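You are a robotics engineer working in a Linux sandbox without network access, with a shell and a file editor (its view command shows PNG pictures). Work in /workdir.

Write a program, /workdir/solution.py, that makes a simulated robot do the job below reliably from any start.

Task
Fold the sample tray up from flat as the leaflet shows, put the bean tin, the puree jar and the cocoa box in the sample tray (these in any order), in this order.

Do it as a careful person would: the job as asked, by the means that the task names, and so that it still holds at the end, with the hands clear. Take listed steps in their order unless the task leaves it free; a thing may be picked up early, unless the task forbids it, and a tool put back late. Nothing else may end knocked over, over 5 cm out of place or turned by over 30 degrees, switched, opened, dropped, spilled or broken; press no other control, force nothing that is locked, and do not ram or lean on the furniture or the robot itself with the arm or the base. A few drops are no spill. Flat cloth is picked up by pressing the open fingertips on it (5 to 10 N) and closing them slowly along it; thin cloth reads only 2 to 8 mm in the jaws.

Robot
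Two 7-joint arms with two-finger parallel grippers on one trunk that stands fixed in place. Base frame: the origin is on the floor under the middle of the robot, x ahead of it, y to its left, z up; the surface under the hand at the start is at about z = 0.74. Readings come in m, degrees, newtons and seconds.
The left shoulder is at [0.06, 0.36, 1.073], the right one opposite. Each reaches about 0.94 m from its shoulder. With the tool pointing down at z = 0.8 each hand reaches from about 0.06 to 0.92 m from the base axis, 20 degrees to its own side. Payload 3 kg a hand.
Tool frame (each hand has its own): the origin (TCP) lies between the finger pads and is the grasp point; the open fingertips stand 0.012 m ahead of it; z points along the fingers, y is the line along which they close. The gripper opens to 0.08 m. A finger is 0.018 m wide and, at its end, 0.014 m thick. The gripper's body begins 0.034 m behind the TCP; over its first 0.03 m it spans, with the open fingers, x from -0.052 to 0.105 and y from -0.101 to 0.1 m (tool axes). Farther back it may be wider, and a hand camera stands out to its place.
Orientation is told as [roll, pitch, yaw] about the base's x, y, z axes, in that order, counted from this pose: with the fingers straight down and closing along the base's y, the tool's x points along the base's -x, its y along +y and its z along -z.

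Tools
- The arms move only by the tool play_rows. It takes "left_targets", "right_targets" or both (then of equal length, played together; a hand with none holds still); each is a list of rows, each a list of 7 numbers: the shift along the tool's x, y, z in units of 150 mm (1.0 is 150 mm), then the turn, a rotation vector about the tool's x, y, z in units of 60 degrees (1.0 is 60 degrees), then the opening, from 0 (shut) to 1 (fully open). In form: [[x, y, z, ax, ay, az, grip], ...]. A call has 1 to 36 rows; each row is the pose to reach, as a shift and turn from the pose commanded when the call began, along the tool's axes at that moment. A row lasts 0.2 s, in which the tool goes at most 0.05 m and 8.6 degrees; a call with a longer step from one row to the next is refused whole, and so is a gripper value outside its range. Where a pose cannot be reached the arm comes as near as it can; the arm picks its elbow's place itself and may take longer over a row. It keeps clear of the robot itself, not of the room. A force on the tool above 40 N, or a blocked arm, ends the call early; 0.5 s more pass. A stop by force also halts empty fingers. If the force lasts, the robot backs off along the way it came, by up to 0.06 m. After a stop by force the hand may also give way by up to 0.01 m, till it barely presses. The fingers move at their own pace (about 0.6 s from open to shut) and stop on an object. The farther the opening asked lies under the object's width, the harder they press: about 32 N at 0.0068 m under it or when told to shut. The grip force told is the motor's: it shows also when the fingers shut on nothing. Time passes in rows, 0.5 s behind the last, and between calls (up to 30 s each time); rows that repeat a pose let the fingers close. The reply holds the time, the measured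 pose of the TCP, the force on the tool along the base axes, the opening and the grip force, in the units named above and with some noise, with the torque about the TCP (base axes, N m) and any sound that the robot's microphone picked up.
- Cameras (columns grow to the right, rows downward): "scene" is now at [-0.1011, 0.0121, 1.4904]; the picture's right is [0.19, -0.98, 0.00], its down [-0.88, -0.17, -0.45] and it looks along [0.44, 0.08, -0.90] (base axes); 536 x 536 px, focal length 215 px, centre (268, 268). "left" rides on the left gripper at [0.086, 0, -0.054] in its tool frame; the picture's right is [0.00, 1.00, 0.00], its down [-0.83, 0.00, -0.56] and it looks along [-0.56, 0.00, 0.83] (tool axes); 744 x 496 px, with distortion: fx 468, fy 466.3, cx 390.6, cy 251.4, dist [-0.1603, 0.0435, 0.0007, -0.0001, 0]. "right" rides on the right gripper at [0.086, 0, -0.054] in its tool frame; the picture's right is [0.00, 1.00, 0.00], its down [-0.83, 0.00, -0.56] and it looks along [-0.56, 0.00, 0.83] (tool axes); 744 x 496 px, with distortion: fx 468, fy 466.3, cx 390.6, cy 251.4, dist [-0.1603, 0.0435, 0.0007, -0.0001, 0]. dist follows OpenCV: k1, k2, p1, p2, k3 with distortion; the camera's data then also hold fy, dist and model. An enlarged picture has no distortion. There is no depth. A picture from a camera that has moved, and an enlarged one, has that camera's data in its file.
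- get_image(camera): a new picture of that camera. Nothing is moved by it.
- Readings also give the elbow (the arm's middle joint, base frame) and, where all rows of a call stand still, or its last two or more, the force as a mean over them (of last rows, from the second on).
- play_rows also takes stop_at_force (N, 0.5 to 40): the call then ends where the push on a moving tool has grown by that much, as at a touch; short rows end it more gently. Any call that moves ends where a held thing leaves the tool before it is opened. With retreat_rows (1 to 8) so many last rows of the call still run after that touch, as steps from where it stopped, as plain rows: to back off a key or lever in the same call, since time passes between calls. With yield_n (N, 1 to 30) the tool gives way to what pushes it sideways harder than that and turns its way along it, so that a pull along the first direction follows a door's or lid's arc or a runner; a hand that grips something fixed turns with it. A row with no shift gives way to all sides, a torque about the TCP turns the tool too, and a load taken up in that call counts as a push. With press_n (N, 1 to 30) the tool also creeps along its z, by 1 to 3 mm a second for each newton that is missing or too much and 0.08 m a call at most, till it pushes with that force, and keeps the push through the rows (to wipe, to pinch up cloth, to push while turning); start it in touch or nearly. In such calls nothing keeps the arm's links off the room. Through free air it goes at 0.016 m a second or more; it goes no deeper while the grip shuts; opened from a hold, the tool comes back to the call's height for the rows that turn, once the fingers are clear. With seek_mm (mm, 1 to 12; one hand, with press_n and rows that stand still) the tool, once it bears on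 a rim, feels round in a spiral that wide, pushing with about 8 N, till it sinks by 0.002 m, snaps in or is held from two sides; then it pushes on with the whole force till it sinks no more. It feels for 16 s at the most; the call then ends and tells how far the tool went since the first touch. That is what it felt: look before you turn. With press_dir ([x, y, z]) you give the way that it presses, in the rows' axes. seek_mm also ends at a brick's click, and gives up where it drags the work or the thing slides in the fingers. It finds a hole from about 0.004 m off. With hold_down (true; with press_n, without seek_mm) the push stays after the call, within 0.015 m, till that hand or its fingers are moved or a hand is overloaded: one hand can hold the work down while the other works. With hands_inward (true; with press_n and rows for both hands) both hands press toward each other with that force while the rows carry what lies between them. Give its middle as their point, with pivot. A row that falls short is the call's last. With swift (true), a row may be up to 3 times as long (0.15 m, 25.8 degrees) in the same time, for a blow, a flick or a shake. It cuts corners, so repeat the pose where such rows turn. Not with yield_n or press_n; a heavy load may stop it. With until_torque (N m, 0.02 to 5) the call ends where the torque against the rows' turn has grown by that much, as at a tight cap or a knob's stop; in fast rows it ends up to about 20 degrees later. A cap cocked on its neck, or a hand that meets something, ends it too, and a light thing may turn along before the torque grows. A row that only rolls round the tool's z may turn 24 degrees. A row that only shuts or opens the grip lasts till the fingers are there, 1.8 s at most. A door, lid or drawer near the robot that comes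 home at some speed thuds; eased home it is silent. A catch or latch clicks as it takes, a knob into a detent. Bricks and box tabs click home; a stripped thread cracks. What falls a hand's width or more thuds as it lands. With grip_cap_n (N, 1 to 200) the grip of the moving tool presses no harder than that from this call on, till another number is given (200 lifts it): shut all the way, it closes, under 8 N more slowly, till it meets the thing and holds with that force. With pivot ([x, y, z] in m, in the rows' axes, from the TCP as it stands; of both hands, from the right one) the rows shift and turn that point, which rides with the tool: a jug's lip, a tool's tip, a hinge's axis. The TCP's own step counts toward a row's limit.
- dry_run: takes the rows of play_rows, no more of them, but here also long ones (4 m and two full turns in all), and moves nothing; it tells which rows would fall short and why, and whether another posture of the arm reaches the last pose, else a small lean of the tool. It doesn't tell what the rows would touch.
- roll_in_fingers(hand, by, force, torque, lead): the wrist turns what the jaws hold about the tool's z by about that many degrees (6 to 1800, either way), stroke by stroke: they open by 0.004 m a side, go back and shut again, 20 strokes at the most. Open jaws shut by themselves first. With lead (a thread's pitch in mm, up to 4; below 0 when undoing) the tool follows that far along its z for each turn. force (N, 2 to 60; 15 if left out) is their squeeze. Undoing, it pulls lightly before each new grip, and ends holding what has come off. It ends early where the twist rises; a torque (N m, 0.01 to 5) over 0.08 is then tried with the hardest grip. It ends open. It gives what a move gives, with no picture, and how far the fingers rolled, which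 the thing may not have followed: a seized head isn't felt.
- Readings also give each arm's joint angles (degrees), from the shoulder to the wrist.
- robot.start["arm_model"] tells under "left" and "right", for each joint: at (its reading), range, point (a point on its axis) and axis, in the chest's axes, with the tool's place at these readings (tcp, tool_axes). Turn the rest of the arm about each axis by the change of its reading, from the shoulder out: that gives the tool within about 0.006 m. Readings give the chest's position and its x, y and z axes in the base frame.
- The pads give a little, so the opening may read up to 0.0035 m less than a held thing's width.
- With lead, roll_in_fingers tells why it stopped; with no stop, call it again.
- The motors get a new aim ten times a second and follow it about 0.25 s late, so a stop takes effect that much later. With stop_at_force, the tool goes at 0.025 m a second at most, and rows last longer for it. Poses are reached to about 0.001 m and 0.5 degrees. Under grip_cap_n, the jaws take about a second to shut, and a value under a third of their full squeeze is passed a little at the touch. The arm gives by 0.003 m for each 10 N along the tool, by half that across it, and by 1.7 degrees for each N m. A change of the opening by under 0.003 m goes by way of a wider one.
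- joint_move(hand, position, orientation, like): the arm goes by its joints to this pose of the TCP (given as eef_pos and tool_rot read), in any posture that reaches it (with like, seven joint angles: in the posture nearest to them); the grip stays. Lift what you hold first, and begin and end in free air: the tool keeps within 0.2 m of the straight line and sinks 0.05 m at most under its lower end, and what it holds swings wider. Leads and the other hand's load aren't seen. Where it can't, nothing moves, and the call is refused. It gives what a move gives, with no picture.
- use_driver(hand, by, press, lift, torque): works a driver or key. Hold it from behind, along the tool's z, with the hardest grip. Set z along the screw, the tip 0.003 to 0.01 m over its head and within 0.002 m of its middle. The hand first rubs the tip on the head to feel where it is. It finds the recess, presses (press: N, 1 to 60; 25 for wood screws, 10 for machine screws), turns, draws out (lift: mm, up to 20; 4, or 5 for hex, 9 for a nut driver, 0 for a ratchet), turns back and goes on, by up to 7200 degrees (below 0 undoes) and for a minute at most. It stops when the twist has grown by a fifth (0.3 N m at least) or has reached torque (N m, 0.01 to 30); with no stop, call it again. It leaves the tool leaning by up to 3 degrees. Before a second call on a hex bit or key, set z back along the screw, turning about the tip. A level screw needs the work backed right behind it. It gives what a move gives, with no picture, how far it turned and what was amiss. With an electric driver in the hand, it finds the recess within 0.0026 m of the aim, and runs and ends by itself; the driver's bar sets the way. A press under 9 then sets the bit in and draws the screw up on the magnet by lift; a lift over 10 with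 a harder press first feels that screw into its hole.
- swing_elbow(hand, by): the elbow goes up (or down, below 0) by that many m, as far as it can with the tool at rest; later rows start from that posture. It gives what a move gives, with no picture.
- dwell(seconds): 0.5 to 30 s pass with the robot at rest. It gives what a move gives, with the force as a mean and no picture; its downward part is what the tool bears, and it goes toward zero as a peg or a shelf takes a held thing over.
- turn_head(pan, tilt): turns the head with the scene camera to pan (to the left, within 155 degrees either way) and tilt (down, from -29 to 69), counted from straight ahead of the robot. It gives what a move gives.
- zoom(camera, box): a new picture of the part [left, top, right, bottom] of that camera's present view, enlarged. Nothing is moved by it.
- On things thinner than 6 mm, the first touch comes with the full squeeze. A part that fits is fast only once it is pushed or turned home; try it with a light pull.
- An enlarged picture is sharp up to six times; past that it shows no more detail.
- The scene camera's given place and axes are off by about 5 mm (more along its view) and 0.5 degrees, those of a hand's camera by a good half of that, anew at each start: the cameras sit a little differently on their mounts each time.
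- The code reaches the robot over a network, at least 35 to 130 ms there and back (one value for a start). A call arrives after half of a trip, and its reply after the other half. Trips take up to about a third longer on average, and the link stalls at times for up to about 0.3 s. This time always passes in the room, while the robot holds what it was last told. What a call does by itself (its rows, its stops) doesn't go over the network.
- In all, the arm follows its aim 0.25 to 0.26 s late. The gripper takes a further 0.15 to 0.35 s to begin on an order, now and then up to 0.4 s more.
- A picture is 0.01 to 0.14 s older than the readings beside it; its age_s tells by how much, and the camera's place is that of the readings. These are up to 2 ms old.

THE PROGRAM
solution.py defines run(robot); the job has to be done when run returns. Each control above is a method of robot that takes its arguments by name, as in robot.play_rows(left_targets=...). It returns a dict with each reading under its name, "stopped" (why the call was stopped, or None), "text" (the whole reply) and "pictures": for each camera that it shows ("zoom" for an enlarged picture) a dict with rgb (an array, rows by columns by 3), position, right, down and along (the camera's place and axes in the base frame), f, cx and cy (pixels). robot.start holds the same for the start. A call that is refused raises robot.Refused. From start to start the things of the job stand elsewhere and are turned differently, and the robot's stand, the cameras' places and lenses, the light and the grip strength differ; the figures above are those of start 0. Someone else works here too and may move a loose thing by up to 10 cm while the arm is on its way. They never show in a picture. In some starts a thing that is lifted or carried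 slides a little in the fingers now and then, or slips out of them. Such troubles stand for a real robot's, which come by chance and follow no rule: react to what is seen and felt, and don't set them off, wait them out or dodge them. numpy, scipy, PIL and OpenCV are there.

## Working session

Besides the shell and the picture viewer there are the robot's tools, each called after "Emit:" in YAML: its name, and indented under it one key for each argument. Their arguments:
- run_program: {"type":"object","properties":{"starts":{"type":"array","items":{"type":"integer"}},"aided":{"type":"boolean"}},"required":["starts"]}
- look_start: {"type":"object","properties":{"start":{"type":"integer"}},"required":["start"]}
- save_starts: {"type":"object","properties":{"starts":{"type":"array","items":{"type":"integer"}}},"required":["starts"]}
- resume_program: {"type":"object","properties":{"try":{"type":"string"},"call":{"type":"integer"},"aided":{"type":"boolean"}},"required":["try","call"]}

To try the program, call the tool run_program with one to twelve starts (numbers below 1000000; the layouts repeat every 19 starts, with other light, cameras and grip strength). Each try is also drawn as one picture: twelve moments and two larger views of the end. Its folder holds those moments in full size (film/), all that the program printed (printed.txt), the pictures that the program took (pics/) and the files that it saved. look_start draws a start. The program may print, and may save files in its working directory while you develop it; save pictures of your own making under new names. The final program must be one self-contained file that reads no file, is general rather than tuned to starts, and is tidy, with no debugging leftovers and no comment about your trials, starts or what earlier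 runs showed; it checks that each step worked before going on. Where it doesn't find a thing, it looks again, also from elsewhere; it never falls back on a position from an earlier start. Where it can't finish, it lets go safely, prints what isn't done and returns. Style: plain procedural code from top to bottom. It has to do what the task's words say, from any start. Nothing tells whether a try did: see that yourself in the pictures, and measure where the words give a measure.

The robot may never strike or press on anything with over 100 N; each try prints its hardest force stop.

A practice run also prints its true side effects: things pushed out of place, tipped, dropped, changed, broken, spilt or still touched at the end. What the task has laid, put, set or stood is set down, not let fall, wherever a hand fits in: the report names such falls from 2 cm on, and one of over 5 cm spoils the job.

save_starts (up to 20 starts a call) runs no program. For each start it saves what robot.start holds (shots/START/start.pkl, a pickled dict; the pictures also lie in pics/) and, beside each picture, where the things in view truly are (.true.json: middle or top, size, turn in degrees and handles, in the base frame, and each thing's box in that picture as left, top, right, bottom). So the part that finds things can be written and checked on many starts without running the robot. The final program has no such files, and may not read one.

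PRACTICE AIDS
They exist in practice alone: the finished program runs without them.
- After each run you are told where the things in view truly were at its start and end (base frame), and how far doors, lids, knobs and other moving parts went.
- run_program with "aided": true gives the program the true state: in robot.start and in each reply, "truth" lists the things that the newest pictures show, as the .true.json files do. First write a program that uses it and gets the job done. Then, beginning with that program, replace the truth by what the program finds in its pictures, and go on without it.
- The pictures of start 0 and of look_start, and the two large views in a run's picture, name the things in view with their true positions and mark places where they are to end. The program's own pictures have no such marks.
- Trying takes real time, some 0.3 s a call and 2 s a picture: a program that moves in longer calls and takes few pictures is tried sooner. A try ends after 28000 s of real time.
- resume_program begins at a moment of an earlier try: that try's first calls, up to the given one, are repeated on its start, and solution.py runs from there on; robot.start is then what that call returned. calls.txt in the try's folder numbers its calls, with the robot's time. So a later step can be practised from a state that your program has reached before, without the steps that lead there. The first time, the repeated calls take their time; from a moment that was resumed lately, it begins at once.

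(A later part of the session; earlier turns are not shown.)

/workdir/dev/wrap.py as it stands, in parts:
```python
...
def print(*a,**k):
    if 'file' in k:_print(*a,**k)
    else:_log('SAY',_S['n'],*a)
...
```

```bash
cd /workdir; cat dev/mont.py; cat dev/lying2.py; cat dev/mkstate.py | head -50; cat dev/wrap.py; ls runs/080_start4005 runs/080_start4005/pics | head -30; ls runs/080_start4005/pics | tail -12
```

```text
import sys,glob,os
from PIL import Image,ImageDraw
run=sys.argv[1]
if run=='last': run=sorted(glob.glob('/workdir/runs/*'))[-1]
else: run=glob.glob(f'/workdir/runs/{run}*')[0]
pat=sys.argv[2] if len(sys.argv)>2 else 'zoom'
w=int(sys.argv[3]) if len(sys.argv)>3 else 400
cols=int(sys.argv[4]) if len(sys.argv)>4 else 4
lo=int(sys.argv[5]) if len(sys.argv)>5 else 1
hi=int(sys.argv[6]) if len(sys.argv)>6 else 9999
fs=[f for f in sorted(glob.glob(run+'/pics/*.png')) if any(p in os.path.basename(f) for p in pat.split(',')) and lo<=int(os.path.basename(f).split('_')[0])<=hi]
ims=[Image.open(f) for f in fs]
ims=[i.resize((w,int(w*i.height/i.width)),Image.LANCZOS) for i in ims]
h=max(i.height for i in ims)
W=Image.new('RGB',(w*min(cols,len(ims)),h*((len(ims)+cols-1)//cols)))
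for k,(f,i) in enumerate(zip(fs,ims)):
    ImageDraw.Draw(i).text((3,3),os.path.basename(f)[:-4],fill=(255,255,0)); W.paste(i,(w*(k%cols),h*(k//cols)))
W.save('/tmp/a.png');print(run,len(ims),W.size)
import sys,time;sys.path.insert(0,'/workdir/dev')
from lying import *
from multiprocessing import Pool
def tab(st):
    t=dict(st['table']);top=np.unpackbits(t['top'])[:len(PLAN_XS)*len(PLAN_YS)].reshape(len(PLAN_XS),-1)>0
    return top&(to_frame(t['edge'],grid(PLAN_XS,PLAN_YS,0))[...,0]<t['depth'])
def one(c):
    r,T,st,Z,H=c;top=tab(st);out=[];Z=[prepare(load(f)) for f in Z[:3]];H=[prepare(load(f)) for f in H]
    for k,(n,p) in enumerate(T.items()):
        reg=top.copy()
        for o,q in T.items():
            if o!=n:reg&=~around(q,38)
        s=f'{r[-4:]} {n[-3:]}'
        for vs,rg in((Z,reg),([H[2*k]],reg&around(p,160)),([H[2*k+1]],reg&around(p,160))):
            t=time.time();res=[max((find_outline(v,rg,sh) for v in vs),key=lambda f:f[1]) for sh in resting_shapes(THINGS[n])];t=time.time()-t
            b=int(np.argmax([f[1] for f in res]));fp=max(find_outline(v,rg&~around(p,55),resting_shapes(THINGS[n])[1])[1] for v in vs)
            s+=' | %d %s e%.0f y%.0f fp%.0f'%(b,'/'.join('%.0f'%(100*f[1]) for f in res),np.linalg.norm(res[b][0][:2]-p[:2]),res[b][0][2]%180,100*fp)+(' %.0fs'%t if vs is Z else '')
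        out.append(s)
    return out
if __name__=='__main__':
    for l in sorted(sum(Pool(2).map(one,cases()),[]),key=lambda s:s[5:8]):print(l)
import sys,json,pickle,glob
from PIL import Image
exec(open('/workdir/src/a_head.py').read()+open('/workdir/src/b_vision.py').read()+open('/workdir/src/c_motion.py').read())
def load(f):
    p=json.load(open(f[:-4]+'.json'));p['rgb']=np.array(Image.open(f).convert('RGB'));return p
M=np.array([[0,1,0],[-0.829,0,-0.559],[-0.559,0,0.829]])
def build(run,cal,scene,pic,folds,loose,peaks={},ref=None):
    P=lambda n:glob.glob(f'/workdir/runs/{run}/pics/{n:03d}_*.png')[0]
    v=prepare(load(P(ref)));tray=fit_tray(v,np.array([v.position[0]+50,v.position[1]-15,0]),FLAT,close=True)[0]
    rows,places=[],[]
    for n,hand in zip(cal,['left']*3+['right']*3):
        v=prepare(load(P(n)));places.append(seeming_place(v,tray));axes=v.axes.T@M
        rows.append(np.hstack([np.eye(3)[:,:2]]+[axes*(o==hand) for o in SIDES]))
    rows,places=np.vstack(rows),np.hstack(places);val=np.linalg.lstsq(rows,places,rcond=None)[0]
    err=dict(zip(SIDES,val[2:].reshape(2,3)));print('cal',val.round(1),abs(rows@val-places).max())
    w=prepare(load(P(scene)));t=find_tray(w,FLAT,[]);he=t[:2]-val[:2];he=he*(4<np.linalg.norm(he)<30);w.position[:2]-=he;tb=find_table(w,find_tray(w,FLAT,[]))
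    v=prepare(load(P(pic)));v.position-=v.axes.T@M@err['left']
    tray,folds=fit_tray(v,np.array([v.position[0]+50,v.position[1]-15,0]),folds,loose,close=True);print(tray,folds,he,tb.edge,tb.depth)
    return dict(aim={h:np.array([0,0,0,0,0,0,1.]) for h in SIDES},origin={},clicks=0,head=None,tray=tray,folds=folds,loose=loose,peaks=peaks,head_error=he,camera_error=err,things={},missed={},packed={},upright={},slipped=set(),dropped=set(),table={k:(np.packbits(x>0) if k in('top','bare') else x) for k,x in vars(tb).items()})
if __name__=='__main__':
    F={**FLAT,NEAR:88,FAR:88,**dict.fromkeys(EARS,90),('outer',-1):90,('inner',-1):180}
    pickle.dump(build('074_start3013',(125,130,134,138,142,146),113,670,F,[NEAR,FAR,('outer',1),('inner',1)],ref=121),open('/workdir/dev/s3013.pkl','wb'))
    F={**FLAT,NEAR:88,FAR:88}
    pickle.dump(build('074_start3014',(124,127,131,137,141,146),113,364,F,[NEAR,FAR],{NEAR:163,FAR:151},ref=121),open('/workdir/dev/s3014.pkl','wb'))


# ---- dev wrapper
import sys as _sys, pickle as _pk, traceback as _tb, time as _time
_T0=_time.strftime('%H:%M:%S');_LOG=open('log.txt','w');_S={'n':0,'T':{},'bot':None}
def _log(*a): print(' '.join(str(np.round(x,1).tolist() if isinstance(x,(np.ndarray,float)) else x) for x in a).replace(', ',' '),file=_LOG,flush=True)
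class _Proxy:
    def __init__(s,r): s._r=r;s.start=r.start;s.Refused=r.Refused
    def __getattr__(s,name):
        def f(**k):
            fr=_sys._getframe(1);st=[]
            while fr and fr.f_code.co_name!='run':
                if 'bot' in fr.f_locals:_S['bot']=fr.f_locals['bot']
                st.append(fr.f_code.co_name);fr=fr.f_back
            b=_S['bot'];r=getattr(s._r,name)(**k);_S['n']+=1;m=[f"#{_S['n']}",'<'.join([x for x in st if x not in('play','look','w')][:2])]
            t=r.get('truth')
            if t:
                for x in (t['things'] if isinstance(t,dict) else t):_S['T'][x['name']]=x
            if name in('play_rows','dwell'):
                o=SimpleNamespace(reading=r,tray=b.tray)
                for h in SIDES:
                    if h+'_targets' in k or name=='dwell':m+=[h[0],to_frame(b.tray,measured(o,h)[0]),'F',force(o,h),'g%.1f'%finger_gap(o,h)]
                m+=[l.replace('the force on the tool','F').replace('(the readings are from after the stop); the commanded pose is now the measured one','').split('; the commanded pose now')[0][:200] for l in r['text'].split('\n') if not l.startswith(('t:','left_','right_','chest','head','left joints','right joints','stops so far'))]
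                m.append('t%.0f'%r['t'])
                m.append('j%.0f,%.0f'%(r['left_joint angles'][2],r['right_joint angles'][2]))
            elif name in('swing_elbow','joint_move'):m+=[name,k['hand'],np.array(r[k['hand']+'_joint angles']),r['stopped']]
            else:m+=[name,k.get('camera','')]
            _log(*m);return r
        return f
def _true():
    T=_S['T']
    if 'sample tray' not in T:return ''
    t=T['sample tray'];sh=lambda n:''.join(w[0] for w in n.split()[2:])
    return 'TRUE '+str([round(t['centre'][0]*1e3),round(t['centre'][1]*1e3),t['yaw']%180-90])+' '+' '.join(f"{sh(n)}={t['now']:.0f}" for n,t in sorted(T.items()) if abs(t.get('now',0))>1.5)
def _after(name,fn):
    g=globals()[name]
    def w(*a,**k):
        try:r=g(*a,**k)
        except Exception as e:_log('RAISE',name,e);raise
        fn(r,*a);return r
    globals()[name]=w
def _err(n,f):
    t=_S['T'].get(n)
    return n.split()[1]+' '+('NONE' if f is None else str(np.round(f).astype(int).tolist())+('' if not t else ' e%.0f,%.0f'%(f[0]-t['centre'][0]*1e3,f[1]-t['centre'][1]*1e3)+(',%.0f'%wrap(f[2]-t['yaw']+90,180) if n=='cocoa box' else '')+(' TILT%.0f'%t['tilt'] if t['tilt']>3 else '')))
def _save(b): _pk.dump({k:v for k,v in vars(b).items() if k not in('robot','reading','table')}|{'table':b.table and {k:(np.packbits(v>0) if k in('top','bare') else v) for k,v in vars(b.table).items()}},open(f"state{_S['n']}.pkl",'wb'))
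_after('survey',lambda r,b:(_log('SURVEY',_S['n'],b.tray,*[_err(n,f) for n,f in b.things.items()],'edge',b.table.edge,float(b.table.depth))))
_after('inspect',lambda r,b,*a:(_log('INSPECT',_S['n'],b.tray,[round(float(b.folds[k])) for k in b.loose],_true()),_save(b)))
_after('grasp',lambda r,b,n,h,*a:_log('GRASP',_S['n'],_err(n,b.things[n]),h,'yaw',float(b.aim[h][3]),'gap',finger_gap(b,h)))
for _n in('slide','drag','crease_long_wall','roll_end','press_tabs','move_thing'):_after(_n,lambda r,*a,_n=_n:_log('DONE',_n,_S['n'],r))
_after('take_stock',lambda r,b,*a:_log('INSIDE',*[_err(n,f) for n,f in b.packed.items()]))
_print=print
def print(*a,**k):
    if 'file' in k:_print(*a,**k)
    else:_log('SAY',_S['n'],*a)
_run=run
def run(robot):
    try:
        (globals().get('main') or _run)(_Proxy(robot))
    except Exception:_log('CRASH',_tb.format_exc())
    _log('END',_S['n'],'cpu',_time.process_time(),'wall',_time.strftime('%H:%M:%S'),'from',_T0)
def _resume(robot,st):
    b=SimpleNamespace(**{'missed':{},'slipped':set(),'dropped':set(),'upright':{},'head_error':np.zeros(2),**st});b.robot=robot;b.reading=robot.start if 'left_eef_pos' in robot.start else None
    b.aim={h:(np.insert(a,5,0) if len(a)==6 else a) for h,a in b.aim.items()}
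    t=dict(b.table)
    for k in('top','bare'):t[k]=np.unpackbits(t[k])[:len(PLAN_XS)*len(PLAN_YS)].reshape(len(PLAN_XS),-1)
    b.table=SimpleNamespace(**t);_S['bot']=b
    return b
runs/080_start4005:
calls.txt
film
film.png
log.txt
pics
printed.txt
solution.py
state110.pkl
state148.pkl
state158.pkl
state178.pkl
state214.pkl
state229.pkl
state254.pkl
state265.pkl
state293.pkl
state304.pkl
state355.pkl
state366.pkl
state416.pkl
state419.pkl
state439.pkl
state461.pkl
state464.pkl
state486.pkl
state510.pkl
state536.pkl
state562.pkl
state589.pkl
785_left.json
785_left.png
789_scene.json
789_scene.png
791_scene.json
791_scene.png
792_zoom.json
792_zoom.png
793_zoom.json
793_zoom.png
794_zoom.json
794_zoom.png
```

```bash
cd /workdir; cat src/c_motion.py; sed -n 325,440p src/d_job.py
```

```text
# ---------------------------------------------------------------- moving the hands

TRAVEL_HEIGHT = 120
SHOULDERS = {hand: np.array([60.0, side * 360.0]) for hand, side in SIDES.items()}
PARKED = {hand: np.array([400, side * 520, 320, 0, 0, 0, 1.0]) for hand, side in SIDES.items()}
PARKED_JOINTS = {hand: [side * 25, -30, 0, 145, 0, 65, side * 25] for hand, side in SIDES.items()}
# With the fingers straight down, a hand works between these distances from its shoulder.
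NEAREST, FARTHEST = 275, 780


def orientation(pose):
    return Rotation.from_euler("xyz", pose[5:2:-1], degrees=True).as_matrix() @ FINGERS_DOWN


def pose_in(frame, x, y, z, yaw, grip, tilt=0, roll=0):
    return np.array([*to_world(frame, (x, y, z)), frame[2] + yaw, tilt, roll, grip])


def measured(bot, hand):
    """Where a hand's fingertips are, and its axes."""
    axes = Rotation.from_euler("xyz", bot.reading[hand + "_tool_rot"], degrees=True).as_matrix() @ FINGERS_DOWN
    return np.array(bot.reading[hand + "_eef_pos"]) * 1000 - TABLE_TOP + axes @ TCP_TO_TIPS, axes


def force(bot, hand):
    """The force on a hand, along the tray's axes."""
    return to_world((0, 0, -bot.tray[2]), bot.reading[hand + "_force"])


def finger_gap(bot, hand):
    return bot.reading[hand + "_finger_gap"] * 1000


def take_measured_pose(bot, hand):
    """After a stop the robot counts its rows from where the hand is."""
    tips, axes = measured(bot, hand)
    roll, tilt, yaw = bot.reading[hand + "_tool_rot"]
    aim = bot.aim[hand]
    bot.aim[hand] = np.array([*tips, aim[3] + wrap(yaw - aim[3], 360), tilt, roll, aim[6]])
    bot.origin[hand] = (tips - axes @ TCP_TO_TIPS, axes)


def shifted(bot, hand, dx=0.0, dy=0.0, dz=0.0, grip=None):
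    """A hand's present aim, shifted along the tray's axes."""
    pose = bot.aim[hand].copy()
    pose[:3] += to_world((0, 0, bot.tray[2]), (dx, dy, dz))
    pose[6] = pose[6] if grip is None else grip
    return pose


def note(bot, reply):
    bot.reading = reply
    bot.clicks += sum(line.count("click") for line in reply["text"].splitlines() if line.startswith("heard"))


def play(bot, paths, step=40.0, rest=1, **options):
    """Move hands together along lists of poses, by `step` a row at most.

    A straight descent may be given stop_at_force; the result tells whether a touch ended it.
    """
    rows = {hand: [bot.aim[hand]] for hand in paths}
    for poses in zip(*paths.values()):
        changes = {hand: pose - rows[hand][-1] for hand, pose in zip(paths, poses)}
        count = int(np.ceil(max(max(np.linalg.norm(c[:3]) / step, np.linalg.norm(c[3:6]) / 7.5, 1.0)
                                for c in changes.values()) - 1e-6))
        for hand, pose in zip(paths, poses):
            rows[hand] += [pose - changes[hand] * (1, 1, 1, 1, 1, 1, 0) * k / count for k in reversed(range(count))]
    rows = {hand: poses[1:] + poses[-1:] * rest for hand, poses in rows.items()}
    for first in range(0, len(next(iter(rows.values()))), 36):
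        targets, origins = {}, {}
        for hand in paths:
            start, start_axes = bot.origin[hand]
            targets[hand + "_targets"] = []
            for pose in rows[hand][first:first + 36]:
                axes = orientation(pose)
                origins[hand] = (pose[:3] - axes @ TCP_TO_TIPS, axes)
                shift = start_axes.T @ (origins[hand][0] - start) / 150
                turn = np.degrees(Rotation.from_matrix(start_axes.T @ axes).as_rotvec()) / 60
                targets[hand + "_targets"].append([*shift.tolist(), *turn.tolist(), float(pose[6])])
        note(bot, bot.robot.play_rows(**targets, **options))
        for hand in paths:
            bot.aim[hand], bot.origin[hand] = rows[hand][first:first + 36][-1], origins[hand]
        stopped, short = bot.reading["stopped"], "out of reach" in bot.reading["text"]
        if stopped and "as much as was asked" in stopped:
            for hand in paths:
                bot.aim[hand][2] = measured(bot, hand)[0][2]
                bot.origin[hand] = (bot.aim[hand][:3] - origins[hand][1] @ TCP_TO_TIPS, origins[hand][1])
            return True
        if stopped or short:
            for hand in paths:
                take_measured_pose(bot, hand)
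            raise Trouble(stopped or "a pose is out of reach")
    return False


def insist(bot, paths, *pace, **options):
    """Play a short move, and once more if it is stopped on the way."""
    try:
        play(bot, paths, *pace, **options)
    except Trouble:
        play(bot, paths, *pace, **options)


def detour(hand, start, goal):
    """A pose on the way from start to goal that keeps the hand far enough from its shoulder."""
    way = np.linspace(start, goal, 13)[2:-2]
    distances = np.linalg.norm(way[:, :2] - SHOULDERS[hand], axis=1)
    pose, distance = way[distances.argmin()], distances.min()
    if distance < NEAREST + 10:
        pose[:2] = SHOULDERS[hand] + (pose[:2] - SHOULDERS[hand]) * (NEAREST + 35) / distance
    pose[6] = goal[6]
    return pose


def travel(bot, goals):
    """Bring hands to poses by way of a height that clears the tray and the things, and keep the elbows up."""
    paths = {}
    for hand, goal in goals.items():
        up, over = bot.aim[hand].copy(), goal.copy()
        up[2], over[2] = max(up[2], TRAVEL_HEIGHT), max(over[2], TRAVEL_HEIGHT)
        paths[hand] = [up, detour(hand, up, over), over]
    play(bot, paths, rest=0)
    for hand in goals:
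        if abs(bot.reading[hand + "_joint angles"][2]) > 25:
            note(bot, bot.robot.swing_elbow(hand=hand, by=0.2))
            take_measured_pose(bot, hand)
    play(bot, {hand: [goal] for hand, goal in goals.items()}, rest=3)
    for hand in goals:
        if np.linalg.norm(measured(bot, hand)[0] - bot.aim[hand][:3]) > 3:
            take_measured_pose(bot, hand)
            play(bot, {hand: [goals[hand]]})


def park(bot):
    """Both hands high and to the sides, and the elbows over the shoulders, out of the head camera's way."""
    goals = {hand: pose for hand, pose in PARKED.items() if np.linalg.norm(pose - bot.aim[hand]) > 10}
    if goals:
        travel(bot, goals)
    for hand in SIDES:
        if abs(bot.reading[hand + "_joint angles"][2]) > 25:
            place = (PARKED[hand][:3] - FINGERS_DOWN @ TCP_TO_TIPS + TABLE_TOP) / 1000
            try:
                note(bot, bot.robot.joint_move(hand=hand, position=place.tolist(), orientation=[0, 0, 0],
                                               like=PARKED_JOINTS[hand]))
                take_measured_pose(bot, hand)
            except bot.robot.Refused:
                print(f"The {hand} elbow stays where it is.")


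def touch_down(bot, hand, step=0.6):
    """Lower a hand from a few mm above the table until its fingertips touch."""
    for _ in range(3):
        try:
            if play(bot, {hand: [shifted(bot, hand, dz=-bot.aim[hand][2] - 8)]}, step, 0, stop_at_force=3):
                if measured(bot, hand)[0][2] < 4:
                    return
            else:
                break
        except Trouble:
            play(bot, {hand: [shifted(bot, hand, dz=3)]}, rest=4)
    raise Trouble("the fingertips did not find the table")


def bear_down(bot, hand, newtons, dx=0.0):
    """Press a hand down on what it touches, and draw it across the tray, until this hand moves again."""
    shift = bot.origin[hand][1].T @ to_world((0, 0, bot.tray[2]), (dx, 0, 0)) / 150
    rows = [[*(shift * min(k / 5, 1)).tolist(), 0, 0, 0, float(bot.aim[hand][6])] for k in range(1, 9)]
    note(bot, bot.robot.play_rows(**{hand + "_targets": rows}, press_n=newtons, hold_down=True))
    take_measured_pose(bot, hand)
    if bot.reading["stopped"] or force(bot, hand)[2] < 0.4 * newtons:
        raise Trouble("the card is not held down")


def look(bot, camera, box=None):
    """A new picture from a camera, or an enlarged part of its view."""
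    if box is None:
        view = prepare(bot.robot.get_image(camera=camera)["pictures"][camera])
    else:
        view = prepare(bot.robot.zoom(camera=camera, box=box)["pictures"]["zoom"])
    if camera == "scene":
        view.position[:2] -= bot.head_error
    else:
        view.position -= measured(bot, camera)[1] @ bot.camera_error[camera]
    return view


    places = {hand: to_frame(start, bot.aim[hand][:3])[:2] for hand in SIDES}
    length = np.linalg.norm(goal[:2] - start[:2]) + 2 * abs(goal[2] - start[2])
    for share in [0, 0, *np.linspace(0, 1.03, int(length / 15) + 2)]:
        heights = {hand: bot.aim[hand][2] - np.clip((9 - force(bot, hand)[2]) / 5, -1.5, 1.5) for hand in SIDES}
        frame = start + (goal - start) * share
        play(bot, {hand: [pose_in(frame, *places[hand], heights[hand], 0, 1)] for hand in SIDES}, 1.3, 2)
    play(bot, {hand: [shifted(bot, hand, dz=30)] for hand in SIDES}, 10, 0)


def drag(bot, goal):
    """Draw the blank over the table by its standing near wall."""
    inspect(bot)
    x = -WALL_CREASE - 38 * cos(bot.folds[NEAR])
    travel(bot, {"left": PARKED["left"], "right": pose_in(bot.tray, x, 0, 70, 90, 0.6)})
    if play(bot, {"right": [shifted(bot, "right", dz=-44)]}, 5, stop_at_force=5):
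        raise Trouble("the fingers met something beside the near wall")
    play(bot, {"right": [shifted(bot, "right", grip=0)]}, rest=7, grip_cap_n=GRIP)
    if finger_gap(bot, "right") < 0.7:
        raise Trouble("the near wall is not in the fingers")
    play(bot, {"right": [shifted(bot, "right", dz=1.5), pose_in(goal, x, 0, 27.5, 90, 0)]}, 5, 2)
    play(bot, {"right": [shifted(bot, "right", grip=0.6)]}, rest=4)
    play(bot, {"right": [shifted(bot, "right", dz=50)]}, 15, 0)


def bring_blank(bot, spots):
    """Bring the blank to the first of the spots, with the way to all of them cleared."""
    for _ in range(6):
        make_room(bot, spots)
        dx, dy, turn = abs(bot.tray - spots[0])
        if dx < 12 and dy < 30 and turn < 4:
            return
        try:
            (drag if bot.folds[NEAR] > 70 else slide)(bot, spots[0])
        except Trouble as trouble:
            print(f"Moving the blank: {trouble}.")
            let_go(bot)
    raise Trouble("the blank could not be slid to a free spot")


def end_pose(bot, hand, y, z, grip):
    """A pose on the tray's axis at a hand's own end, with the fingers closing along the tray."""
    return pose_in(bot.tray, 0, SIDES[hand] * y, z, 0, grip)


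def over_walls(bot, hand):
    """Where a hand waits with its palm just over the tops of both long walls."""
    return pose_in(bot.tray, 0, SIDES[hand] * 68, 22, -90 * SIDES[hand], 0)


def hold_tray(bot, hand):
    """Hold the tray down: with the fingertips on the flat card, or with the palm on both long walls."""
    if bot.aim[hand][6] == 1:
        touch_down(bot, hand, 1.0)
        bear_down(bot, hand, 22)
        return
    if not play(bot, {hand: [shifted(bot, hand, dz=5 - bot.aim[hand][2])]}, 1.0, 0, stop_at_force=3):
        raise Trouble("the palm did not find the long walls")
    # The palm takes the walls' tops along as the arm gives. It is steered to leave both equally upright,
    # since a wall that leans out lifts its ears into the way of the end walls.
    goal = to_frame(bot.tray, measured(bot, hand)[0])[0] + 0.4 * (bot.folds[FAR] - bot.folds[NEAR])
    for give in (2.5, 0):
        miss = goal - to_frame(bot.tray, measured(bot, hand)[0])[0]
        if give or abs(miss) > 0.8:
            bear_down(bot, hand, 22, miss - give)


def finger_back(bot, hand, inward):
    """In the tray's frame, the lower edge of the shut fingers' side that faces inward."""
    tips, axes = measured(bot, hand)
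    lead = np.sign(axes[:, 1] @ to_world((0, 0, bot.tray[2]), inward))
    return to_frame(bot.tray, tips + lead * FINGER * axes[:, 1])


def meet_edge(bot, hand, inward, ground):
    """Creep along the table until the fingers bear on the card's edge."""
    for _ in range(45):
        height = finger_back(bot, hand, inward)[2] - ground
        on_card = height > 1 and force(bot, hand)[2] > 3
        dx, dy, _ = inward * (0.6 * (height < 1) - 1.5 * on_card)
        dz = 0.3 * (force(bot, hand)[2] > 1.5) - 0.4 * (height > 0.6)
        play(bot, {hand: [shifted(bot, hand, dx, dy, dz)]}, rest=2)
        push = -force(bot, hand) @ inward - 0.8 * max(force(bot, hand)[2], 0)
        if push > 3.6 and finger_back(bot, hand, inward)[2] < ground + 0.8:
            return
    raise Trouble("the fingers did not meet the card's edge")


def lift_panel(bot, hand, holder, inward, edge):
    """From just off a flat panel's edge, pin the tray and push the edge up until the panel stands upright."""
    touch_down(bot, hand)
    ground = finger_back(bot, hand, inward)[2]
    play(bot, {hand: [shifted(bot, hand, dz=1.5)]}, rest=3)
    hold_tray(bot, holder)
    spare = -finger_back(bot, hand, inward) @ inward - edge - 5
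    play(bot, {hand: [shifted(bot, hand, *inward * spare)]}, 2, 0)
    meet_edge(bot, hand, inward, ground)
    error = np.clip(finger_back(bot, hand, inward) @ inward + edge, -5, 5)
    bot.tray = np.array([*to_world(bot.tray, inward[:2] * error), bot.tray[2]])
    path = []
    for angle in (*np.arange(1, 10, 1.5), *np.arange(11, 84, 3)):
        # The shrinking radius takes the fingers under the panel.
        radius = np.interp(angle, [0, 15, 45, 60, 75, 90], [57, 55, 53.5, 51, 47, 45])
        path.append(shifted(bot, hand, *inward[:2] * (57 - radius * cos(angle)), radius * sin(angle)))
    play(bot, {hand: path}, rest=2)


def crease_long_wall(bot, side, peak):
    """While the left hand pins the base, the right lifts a long wall and bends it well past upright."""
    def finger(x, z):
        return pose_in(bot.tray, side * (x + FINGER), -65, z, 90, 0)

    def arc(start, stop):
        return [finger(67 + 45 * cos(angle), 1 + 45 * sin(angle)) for angle in np.linspace(start, stop, 12)]

    edge, flat = WALL_CREASE + WALL_HEIGHT, bot.folds[side] < 25
    travel(bot, {"left": end_pose(bot, "left", 108, 7, 1), "right": finger(edge + 11, 6 if flat else 12)})
```

```bash
cd /workdir; cat > dev/last.py <<'E'
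import sys,glob,os
from PIL import Image,ImageDraw
# last.py out w cols run:pat:k ...   (k-th from the end)
w,cols=int(sys.argv[1]),int(sys.argv[2]);fs=[]
for a in sys.argv[3:]:
    r,p,k=a.split(':');r=glob.glob(f'/workdir/runs/{r}')[0]
    l=sorted(glob.glob(f'{r}/pics/*_{p}.png'))
    fs+=[l[-int(j)] for j in k.split(',')]
ims=[Image.open(f) for f in fs];ims=[i.resize((w,int(w*i.height/i.width)),Image.LANCZOS) for i in ims];h=max(i.height for i in ims)
W=Image.new('RGB',(w*cols,h*((len(ims)+cols-1)//cols)))
for k,(f,i) in enumerate(zip(fs,ims)):
    ImageDraw.Draw(i).text((3,3),f.split('/')[3][-4:]+' '+os.path.basename(f)[:-4],fill=(255,255,0));W.paste(i,(w*(k%cols),h*(k//cols)))
W.save('/tmp/a.png');print(W.size)
E
for s in 4002 4005 4008 4013; do ls runs/080_start$s/pics | grep png | tail -70 | tr '\n' ' ' | sed 's/.png//g'; echo; echo; done
python3 dev/last.py 620 3 080_start4005:left:2 080_start4008:left:2 080_start4013:left:2,4 080_start4012:left:2 080_start4009:left:2
```

```text
747_scene 748_zoom 749_zoom 750_zoom 752_scene 753_zoom 754_zoom 755_zoom 757_scene 758_zoom 759_zoom 760_zoom 764_left 768_scene 769_zoom 770_zoom 771_zoom 773_scene 774_zoom 775_zoom 776_zoom 778_scene 779_zoom 780_zoom 781_zoom 785_left 789_scene 790_zoom 791_zoom 792_zoom 794_scene 795_zoom 796_zoom 797_zoom 799_scene 800_zoom 801_zoom 802_zoom 806_left 810_scene 811_zoom 812_zoom 813_zoom 815_scene 816_zoom 817_zoom 818_zoom 820_scene 821_zoom 822_zoom 823_zoom 827_left 831_scene 832_zoom 833_zoom 834_zoom 836_scene 837_zoom 838_zoom 839_zoom 841_scene 842_zoom 843_zoom 844_zoom 847_right 858_left 864_right 871_left 878_right 892_left 

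606_left 609_left 613_scene 614_zoom 615_zoom 616_zoom 620_left 623_left 627_left 630_left 633_left 636_left 639_scene 640_zoom 641_zoom 642_zoom 645_left 648_left 651_left 654_left 657_left 660_left 664_scene 665_zoom 666_zoom 667_zoom 670_left 674_left 678_left 681_left 685_left 688_left 692_scene 693_zoom 694_zoom 695_zoom 699_left 702_left 705_left 708_left 712_left 716_left 720_scene 721_zoom 722_zoom 723_zoom 726_left 729_left 732_left 736_left 739_left 742_left 745_scene 746_zoom 747_zoom 748_zoom 751_right 761_left 764_scene 766_scene 767_zoom 768_zoom 769_zoom 772_right 785_left 789_scene 791_scene 792_zoom 793_zoom 794_zoom 

693_left 697_scene 698_zoom 699_zoom 700_zoom 702_scene 703_zoom 704_zoom 705_zoom 707_scene 708_zoom 709_zoom 710_zoom 713_left 717_scene 718_zoom 719_zoom 720_zoom 722_scene 723_zoom 724_zoom 725_zoom 727_scene 728_zoom 729_zoom 730_zoom 734_left 739_scene 740_zoom 741_zoom 742_zoom 744_scene 745_zoom 746_zoom 747_zoom 749_scene 750_zoom 751_zoom 752_zoom 755_left 760_scene 761_zoom 762_zoom 763_zoom 765_scene 766_zoom 767_zoom 768_zoom 770_scene 771_zoom 772_zoom 773_zoom 776_right 785_left 790_scene 791_zoom 792_zoom 793_zoom 795_scene 796_zoom 797_zoom 798_zoom 800_scene 801_zoom 802_zoom 803_zoom 806_right 816_left 822_right 835_left 

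712_left 715_scene 716_zoom 717_zoom 718_zoom 721_right 724_right 727_right 730_right 733_right 737_left 740_scene 741_zoom 742_zoom 743_zoom 747_left 750_scene 751_zoom 752_zoom 753_zoom 756_right 759_right 762_right 765_right 769_right 772_left 775_scene 776_zoom 777_zoom 778_zoom 782_left 785_scene 786_zoom 787_zoom 788_zoom 792_right 803_left 809_left 815_left 820_left 824_left 831_left 834_scene 835_zoom 836_zoom 837_zoom 839_scene 840_zoom 841_zoom 842_zoom 845_left 848_left 851_left 854_left 857_left 860_left 866_left 869_left 875_left 880_left 883_left 889_left 896_left 899_left 905_left 912_left 915_left 921_left 926_left 929_left 

(1860, 826)
```

View /tmp/a.png

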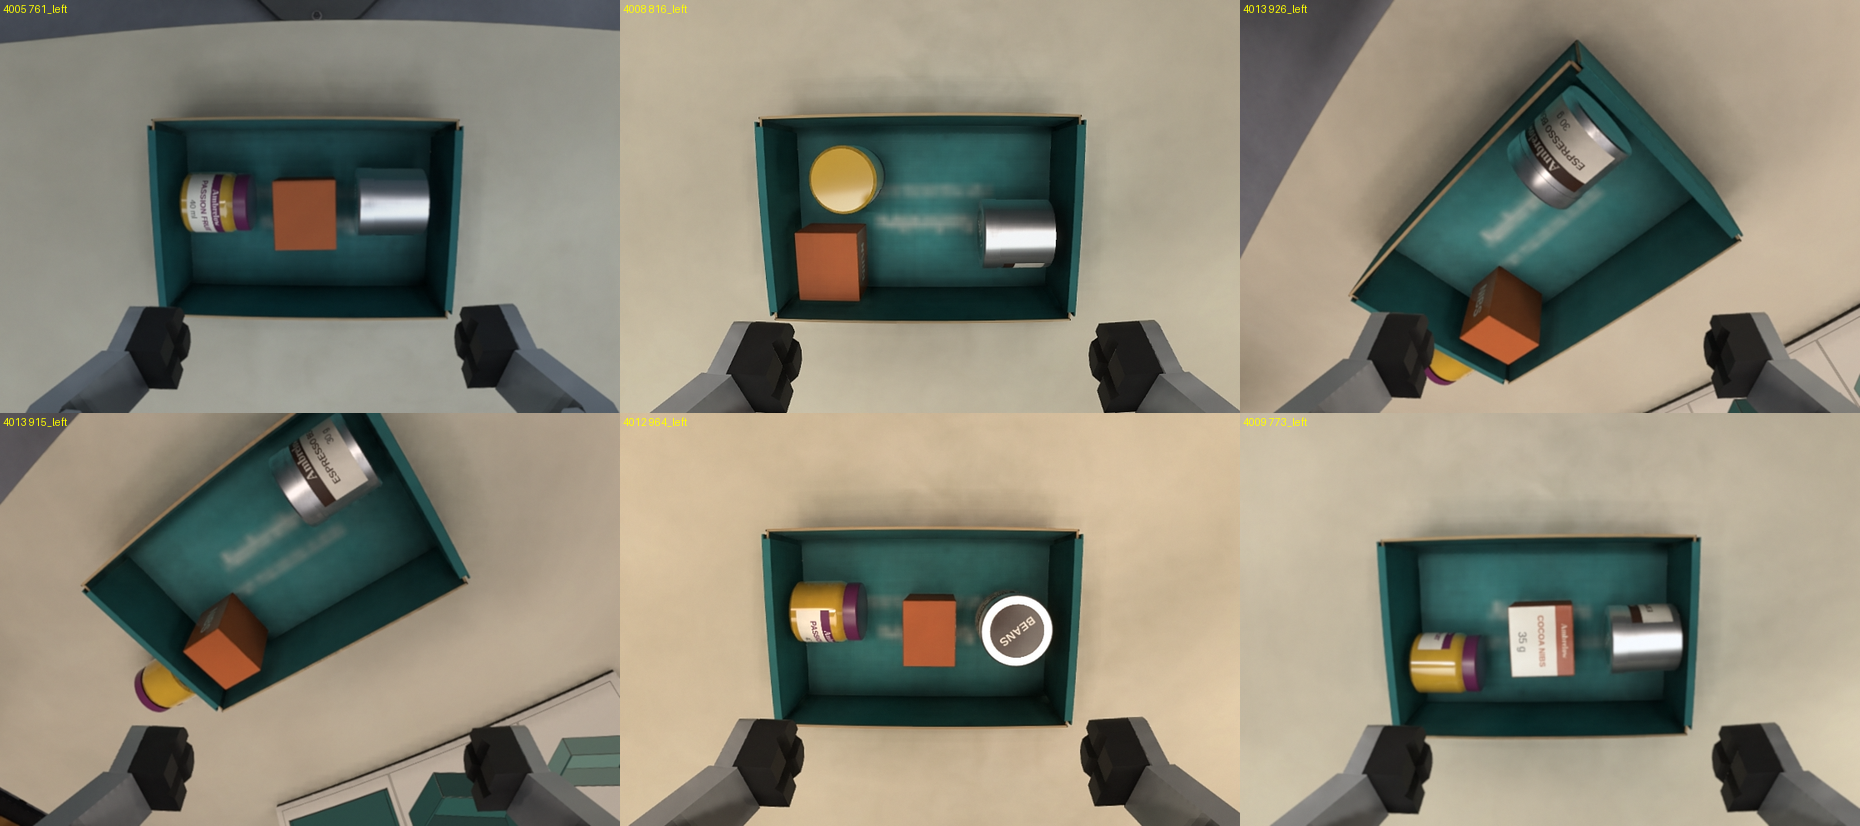

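```bash
cd /workdir; python3 dev/last.py 465 4 080_start4013:right:2,3,4,5,6 080_start4013:zoom:4,5 080_start4002:zoom:3,6,9 080_start4002:scene:1 080_start4009:right:4; ls runs/080_start4002/pics | grep -v -E '_(left|right|scene|zoom)\.(png|json)' | head -3; head -c 600 runs/080_start4002/pics/827_left.json; sed -n 780,800p runs/080_start4002/calls.txt | cut -c1-150; grep -E '^(SAY|FIND|GRASP)' runs/080_start4013/log.txt | grep -n jar | head -30; cat dev/lying.py
```

```text
(1860, 1395)
{"position": [0.3609, 0.0127, 1.0513], "right": [0.0015, 1.0, -0.003], "down": [0.9865, -0.001, 0.1637], "along": [0.1637, -0.0033, -0.9865], "f": 468.0, "cx": 390.6, "cy": 251.4, "fy": 466.3, "dist": [-0.1603, 0.0435, 0.0007, -0.0001, 0], "model": "radial", "age_s": 0.023}780 1418.7 s zoom
781 1418.9 s zoom
782 1419.0 s zoom
783 1422.0 s turn_head
784 1422.1 s get_image
785 1422.3 s zoom
786 1422.4 s zoom
787 1422.6 s zoom
788 1425.7 s turn_head
789 1425.8 s get_image
790 1426.0 s zoom
791 1426.1 s zoom
792 1426.3 s zoom
793 1430.3 s play_rows
794 1431.8 s play_rows
795 1432.0 s get_image
796 1433.8 s play_rows
797 1436.9 s play_rows
798 1440.5 s play_rows
799 1445.5 s play_rows
800 1447.5 s play_rows
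99:GRASP 742 jar [670 -322 0] e1,-2 right yaw 0.0 gap 45.9
100:SAY DROP puree jar 14.0 [39.3 -118.1 98.0]
101:SAY 746 Trying to put the puree jar in the tray: dropped on purpose.
104:FIND 750 1 jar [524 70 1] e-70,213 TILT90 lie true [38.0 -145.0 23.0] 90
105:FIND 756 1 jar [531 68 0] e-63,211 TILT90 lie true [38.0 -145.0 23.0] 90
106:SAY 759 Trying to put the puree jar in the tray: the fingers met something beside the puree jar.
109:FIND 762 1 jar [524 71 1] e-70,214 TILT90 lie true [39.0 -145.0 23.0] 90
110:FIND 767 1 jar NONE lie true [39.0 -145.0 23.0] 90
111:FIND 770 1 jar [530 68 -1] e-64,211 TILT90 lie true [39.0 -145.0 23.0] 90
112:SAY 773 Trying to put the puree jar in the tray: the fingers met something beside the puree jar.
115:FIND 777 1 jar NONE lie true [39.0 -145.0 23.0] 90
118:FIND 783 3 jar NONE lie true [39.0 -145.0 23.0] 90
119:FIND 788 3 jar [535 69 2] e-59,212 TILT90 lie true [39.0 -145.0 23.0] 90
120:FIND 791 1 jar NONE lie true [39.0 -145.0 23.0] 90
121:FIND 794 1 jar NONE lie true [39.0 -145.0 23.0] 90
122:FIND 797 1 jar NONE lie true [39.0 -145.0 23.0] 90
123:FIND 800 1 jar NONE lie true [39.0 -145.0 23.0] 90
124:FIND 803 1 jar NONE lie true [39.0 -145.0 23.0] 90
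125:SAY 803 Trying to put the puree jar in the tray: the puree jar is not below the hand.
128:FIND 806 1 jar [524 70 0] e-70,213 TILT90 lie true [39.0 -145.0 23.0] 90
129:FIND 812 1 jar NONE lie true [39.0 -145.0 23.0] 90
130:FIND 815 1 jar [530 68 -1] e-64,211 TILT90 lie true [39.0 -145.0 23.0] 90
131:SAY 818 Trying to put the puree jar in the tray: the fingers met something beside the puree jar.
134:FIND 821 1 jar [522 70 -27] e-72,213 TILT90 up true [39.0 -145.0 23.0] 90
135:FIND 826 1 jar NONE lie true [39.0 -145.0 23.0] 90
136:FIND 829 1 jar [529 67 -1] e-65,210 TILT90 lie true [39.0 -145.0 23.0] 90
137:SAY 832 Trying to put the puree jar in the tray: the fingers met something beside the puree jar.
140:FIND 835 1 jar [524 70 0] e-70,213 TILT90 lie true [39.0 -145.0 23.0] 90
141:FIND 841 1 jar NONE lie true [39.0 -145.0 23.0] 90
142:FIND 844 1 jar [529 66 0] e-65,209 TILT90 lie true [39.0 -145.0 23.0] 90
import sys,os;sys.path.insert(0,'/workdir/dev')
from mkstate import *
def cases():
    out=[]
    for r in sorted(glob.glob('/workdir/runs/079*')):
        T=json.load(open(r+'/lying.json'));st=pickle.load(open(glob.glob(r+'/state*.pkl')[0],'rb'))
        fs=sorted(glob.glob(r+'/pics/*.png'));last=[f for f in fs if 'scene' in f][-2];fs=[f for f in fs if f>last and 'scene' not in f]
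        out.append((r,{n:np.array(t['centre'])*1e3-TABLE_TOP for n,t in T.items()},st,fs[:6],fs[6:]))
    return out
def crop(v,c,half=60,img=None):
    p=project(v,c);s=half*v.f/np.linalg.norm(c-v.position);img=np.clip(v.colour*190,0,255).astype(np.uint8) if img is None else img
    return cv2.warpAffine(img,np.array([[2*s/150,0,p[0]-s],[0,2*s/150,p[1]-s]]),(150,150),flags=cv2.WARP_INVERSE_MAP|cv2.INTER_LINEAR)
if __name__=='__main__':
    rows=[]
    for r,T,st,Z,H in cases():
        Z=[prepare(load(f)) for f in Z[:3]];H=[prepare(load(f)) for f in H];row=[]
        for k,(n,c) in enumerate(T.items()):
            z=min(Z,key=lambda v:np.linalg.norm(project(v,c)-np.array(v.bright.shape[::-1])/2))
            row+=[crop(v,c) for v in(z,H[2*k],H[2*k+1])]
        rows.append(np.hstack(row))
    Image.fromarray(np.vstack(rows)).save('/tmp/a.png')
```

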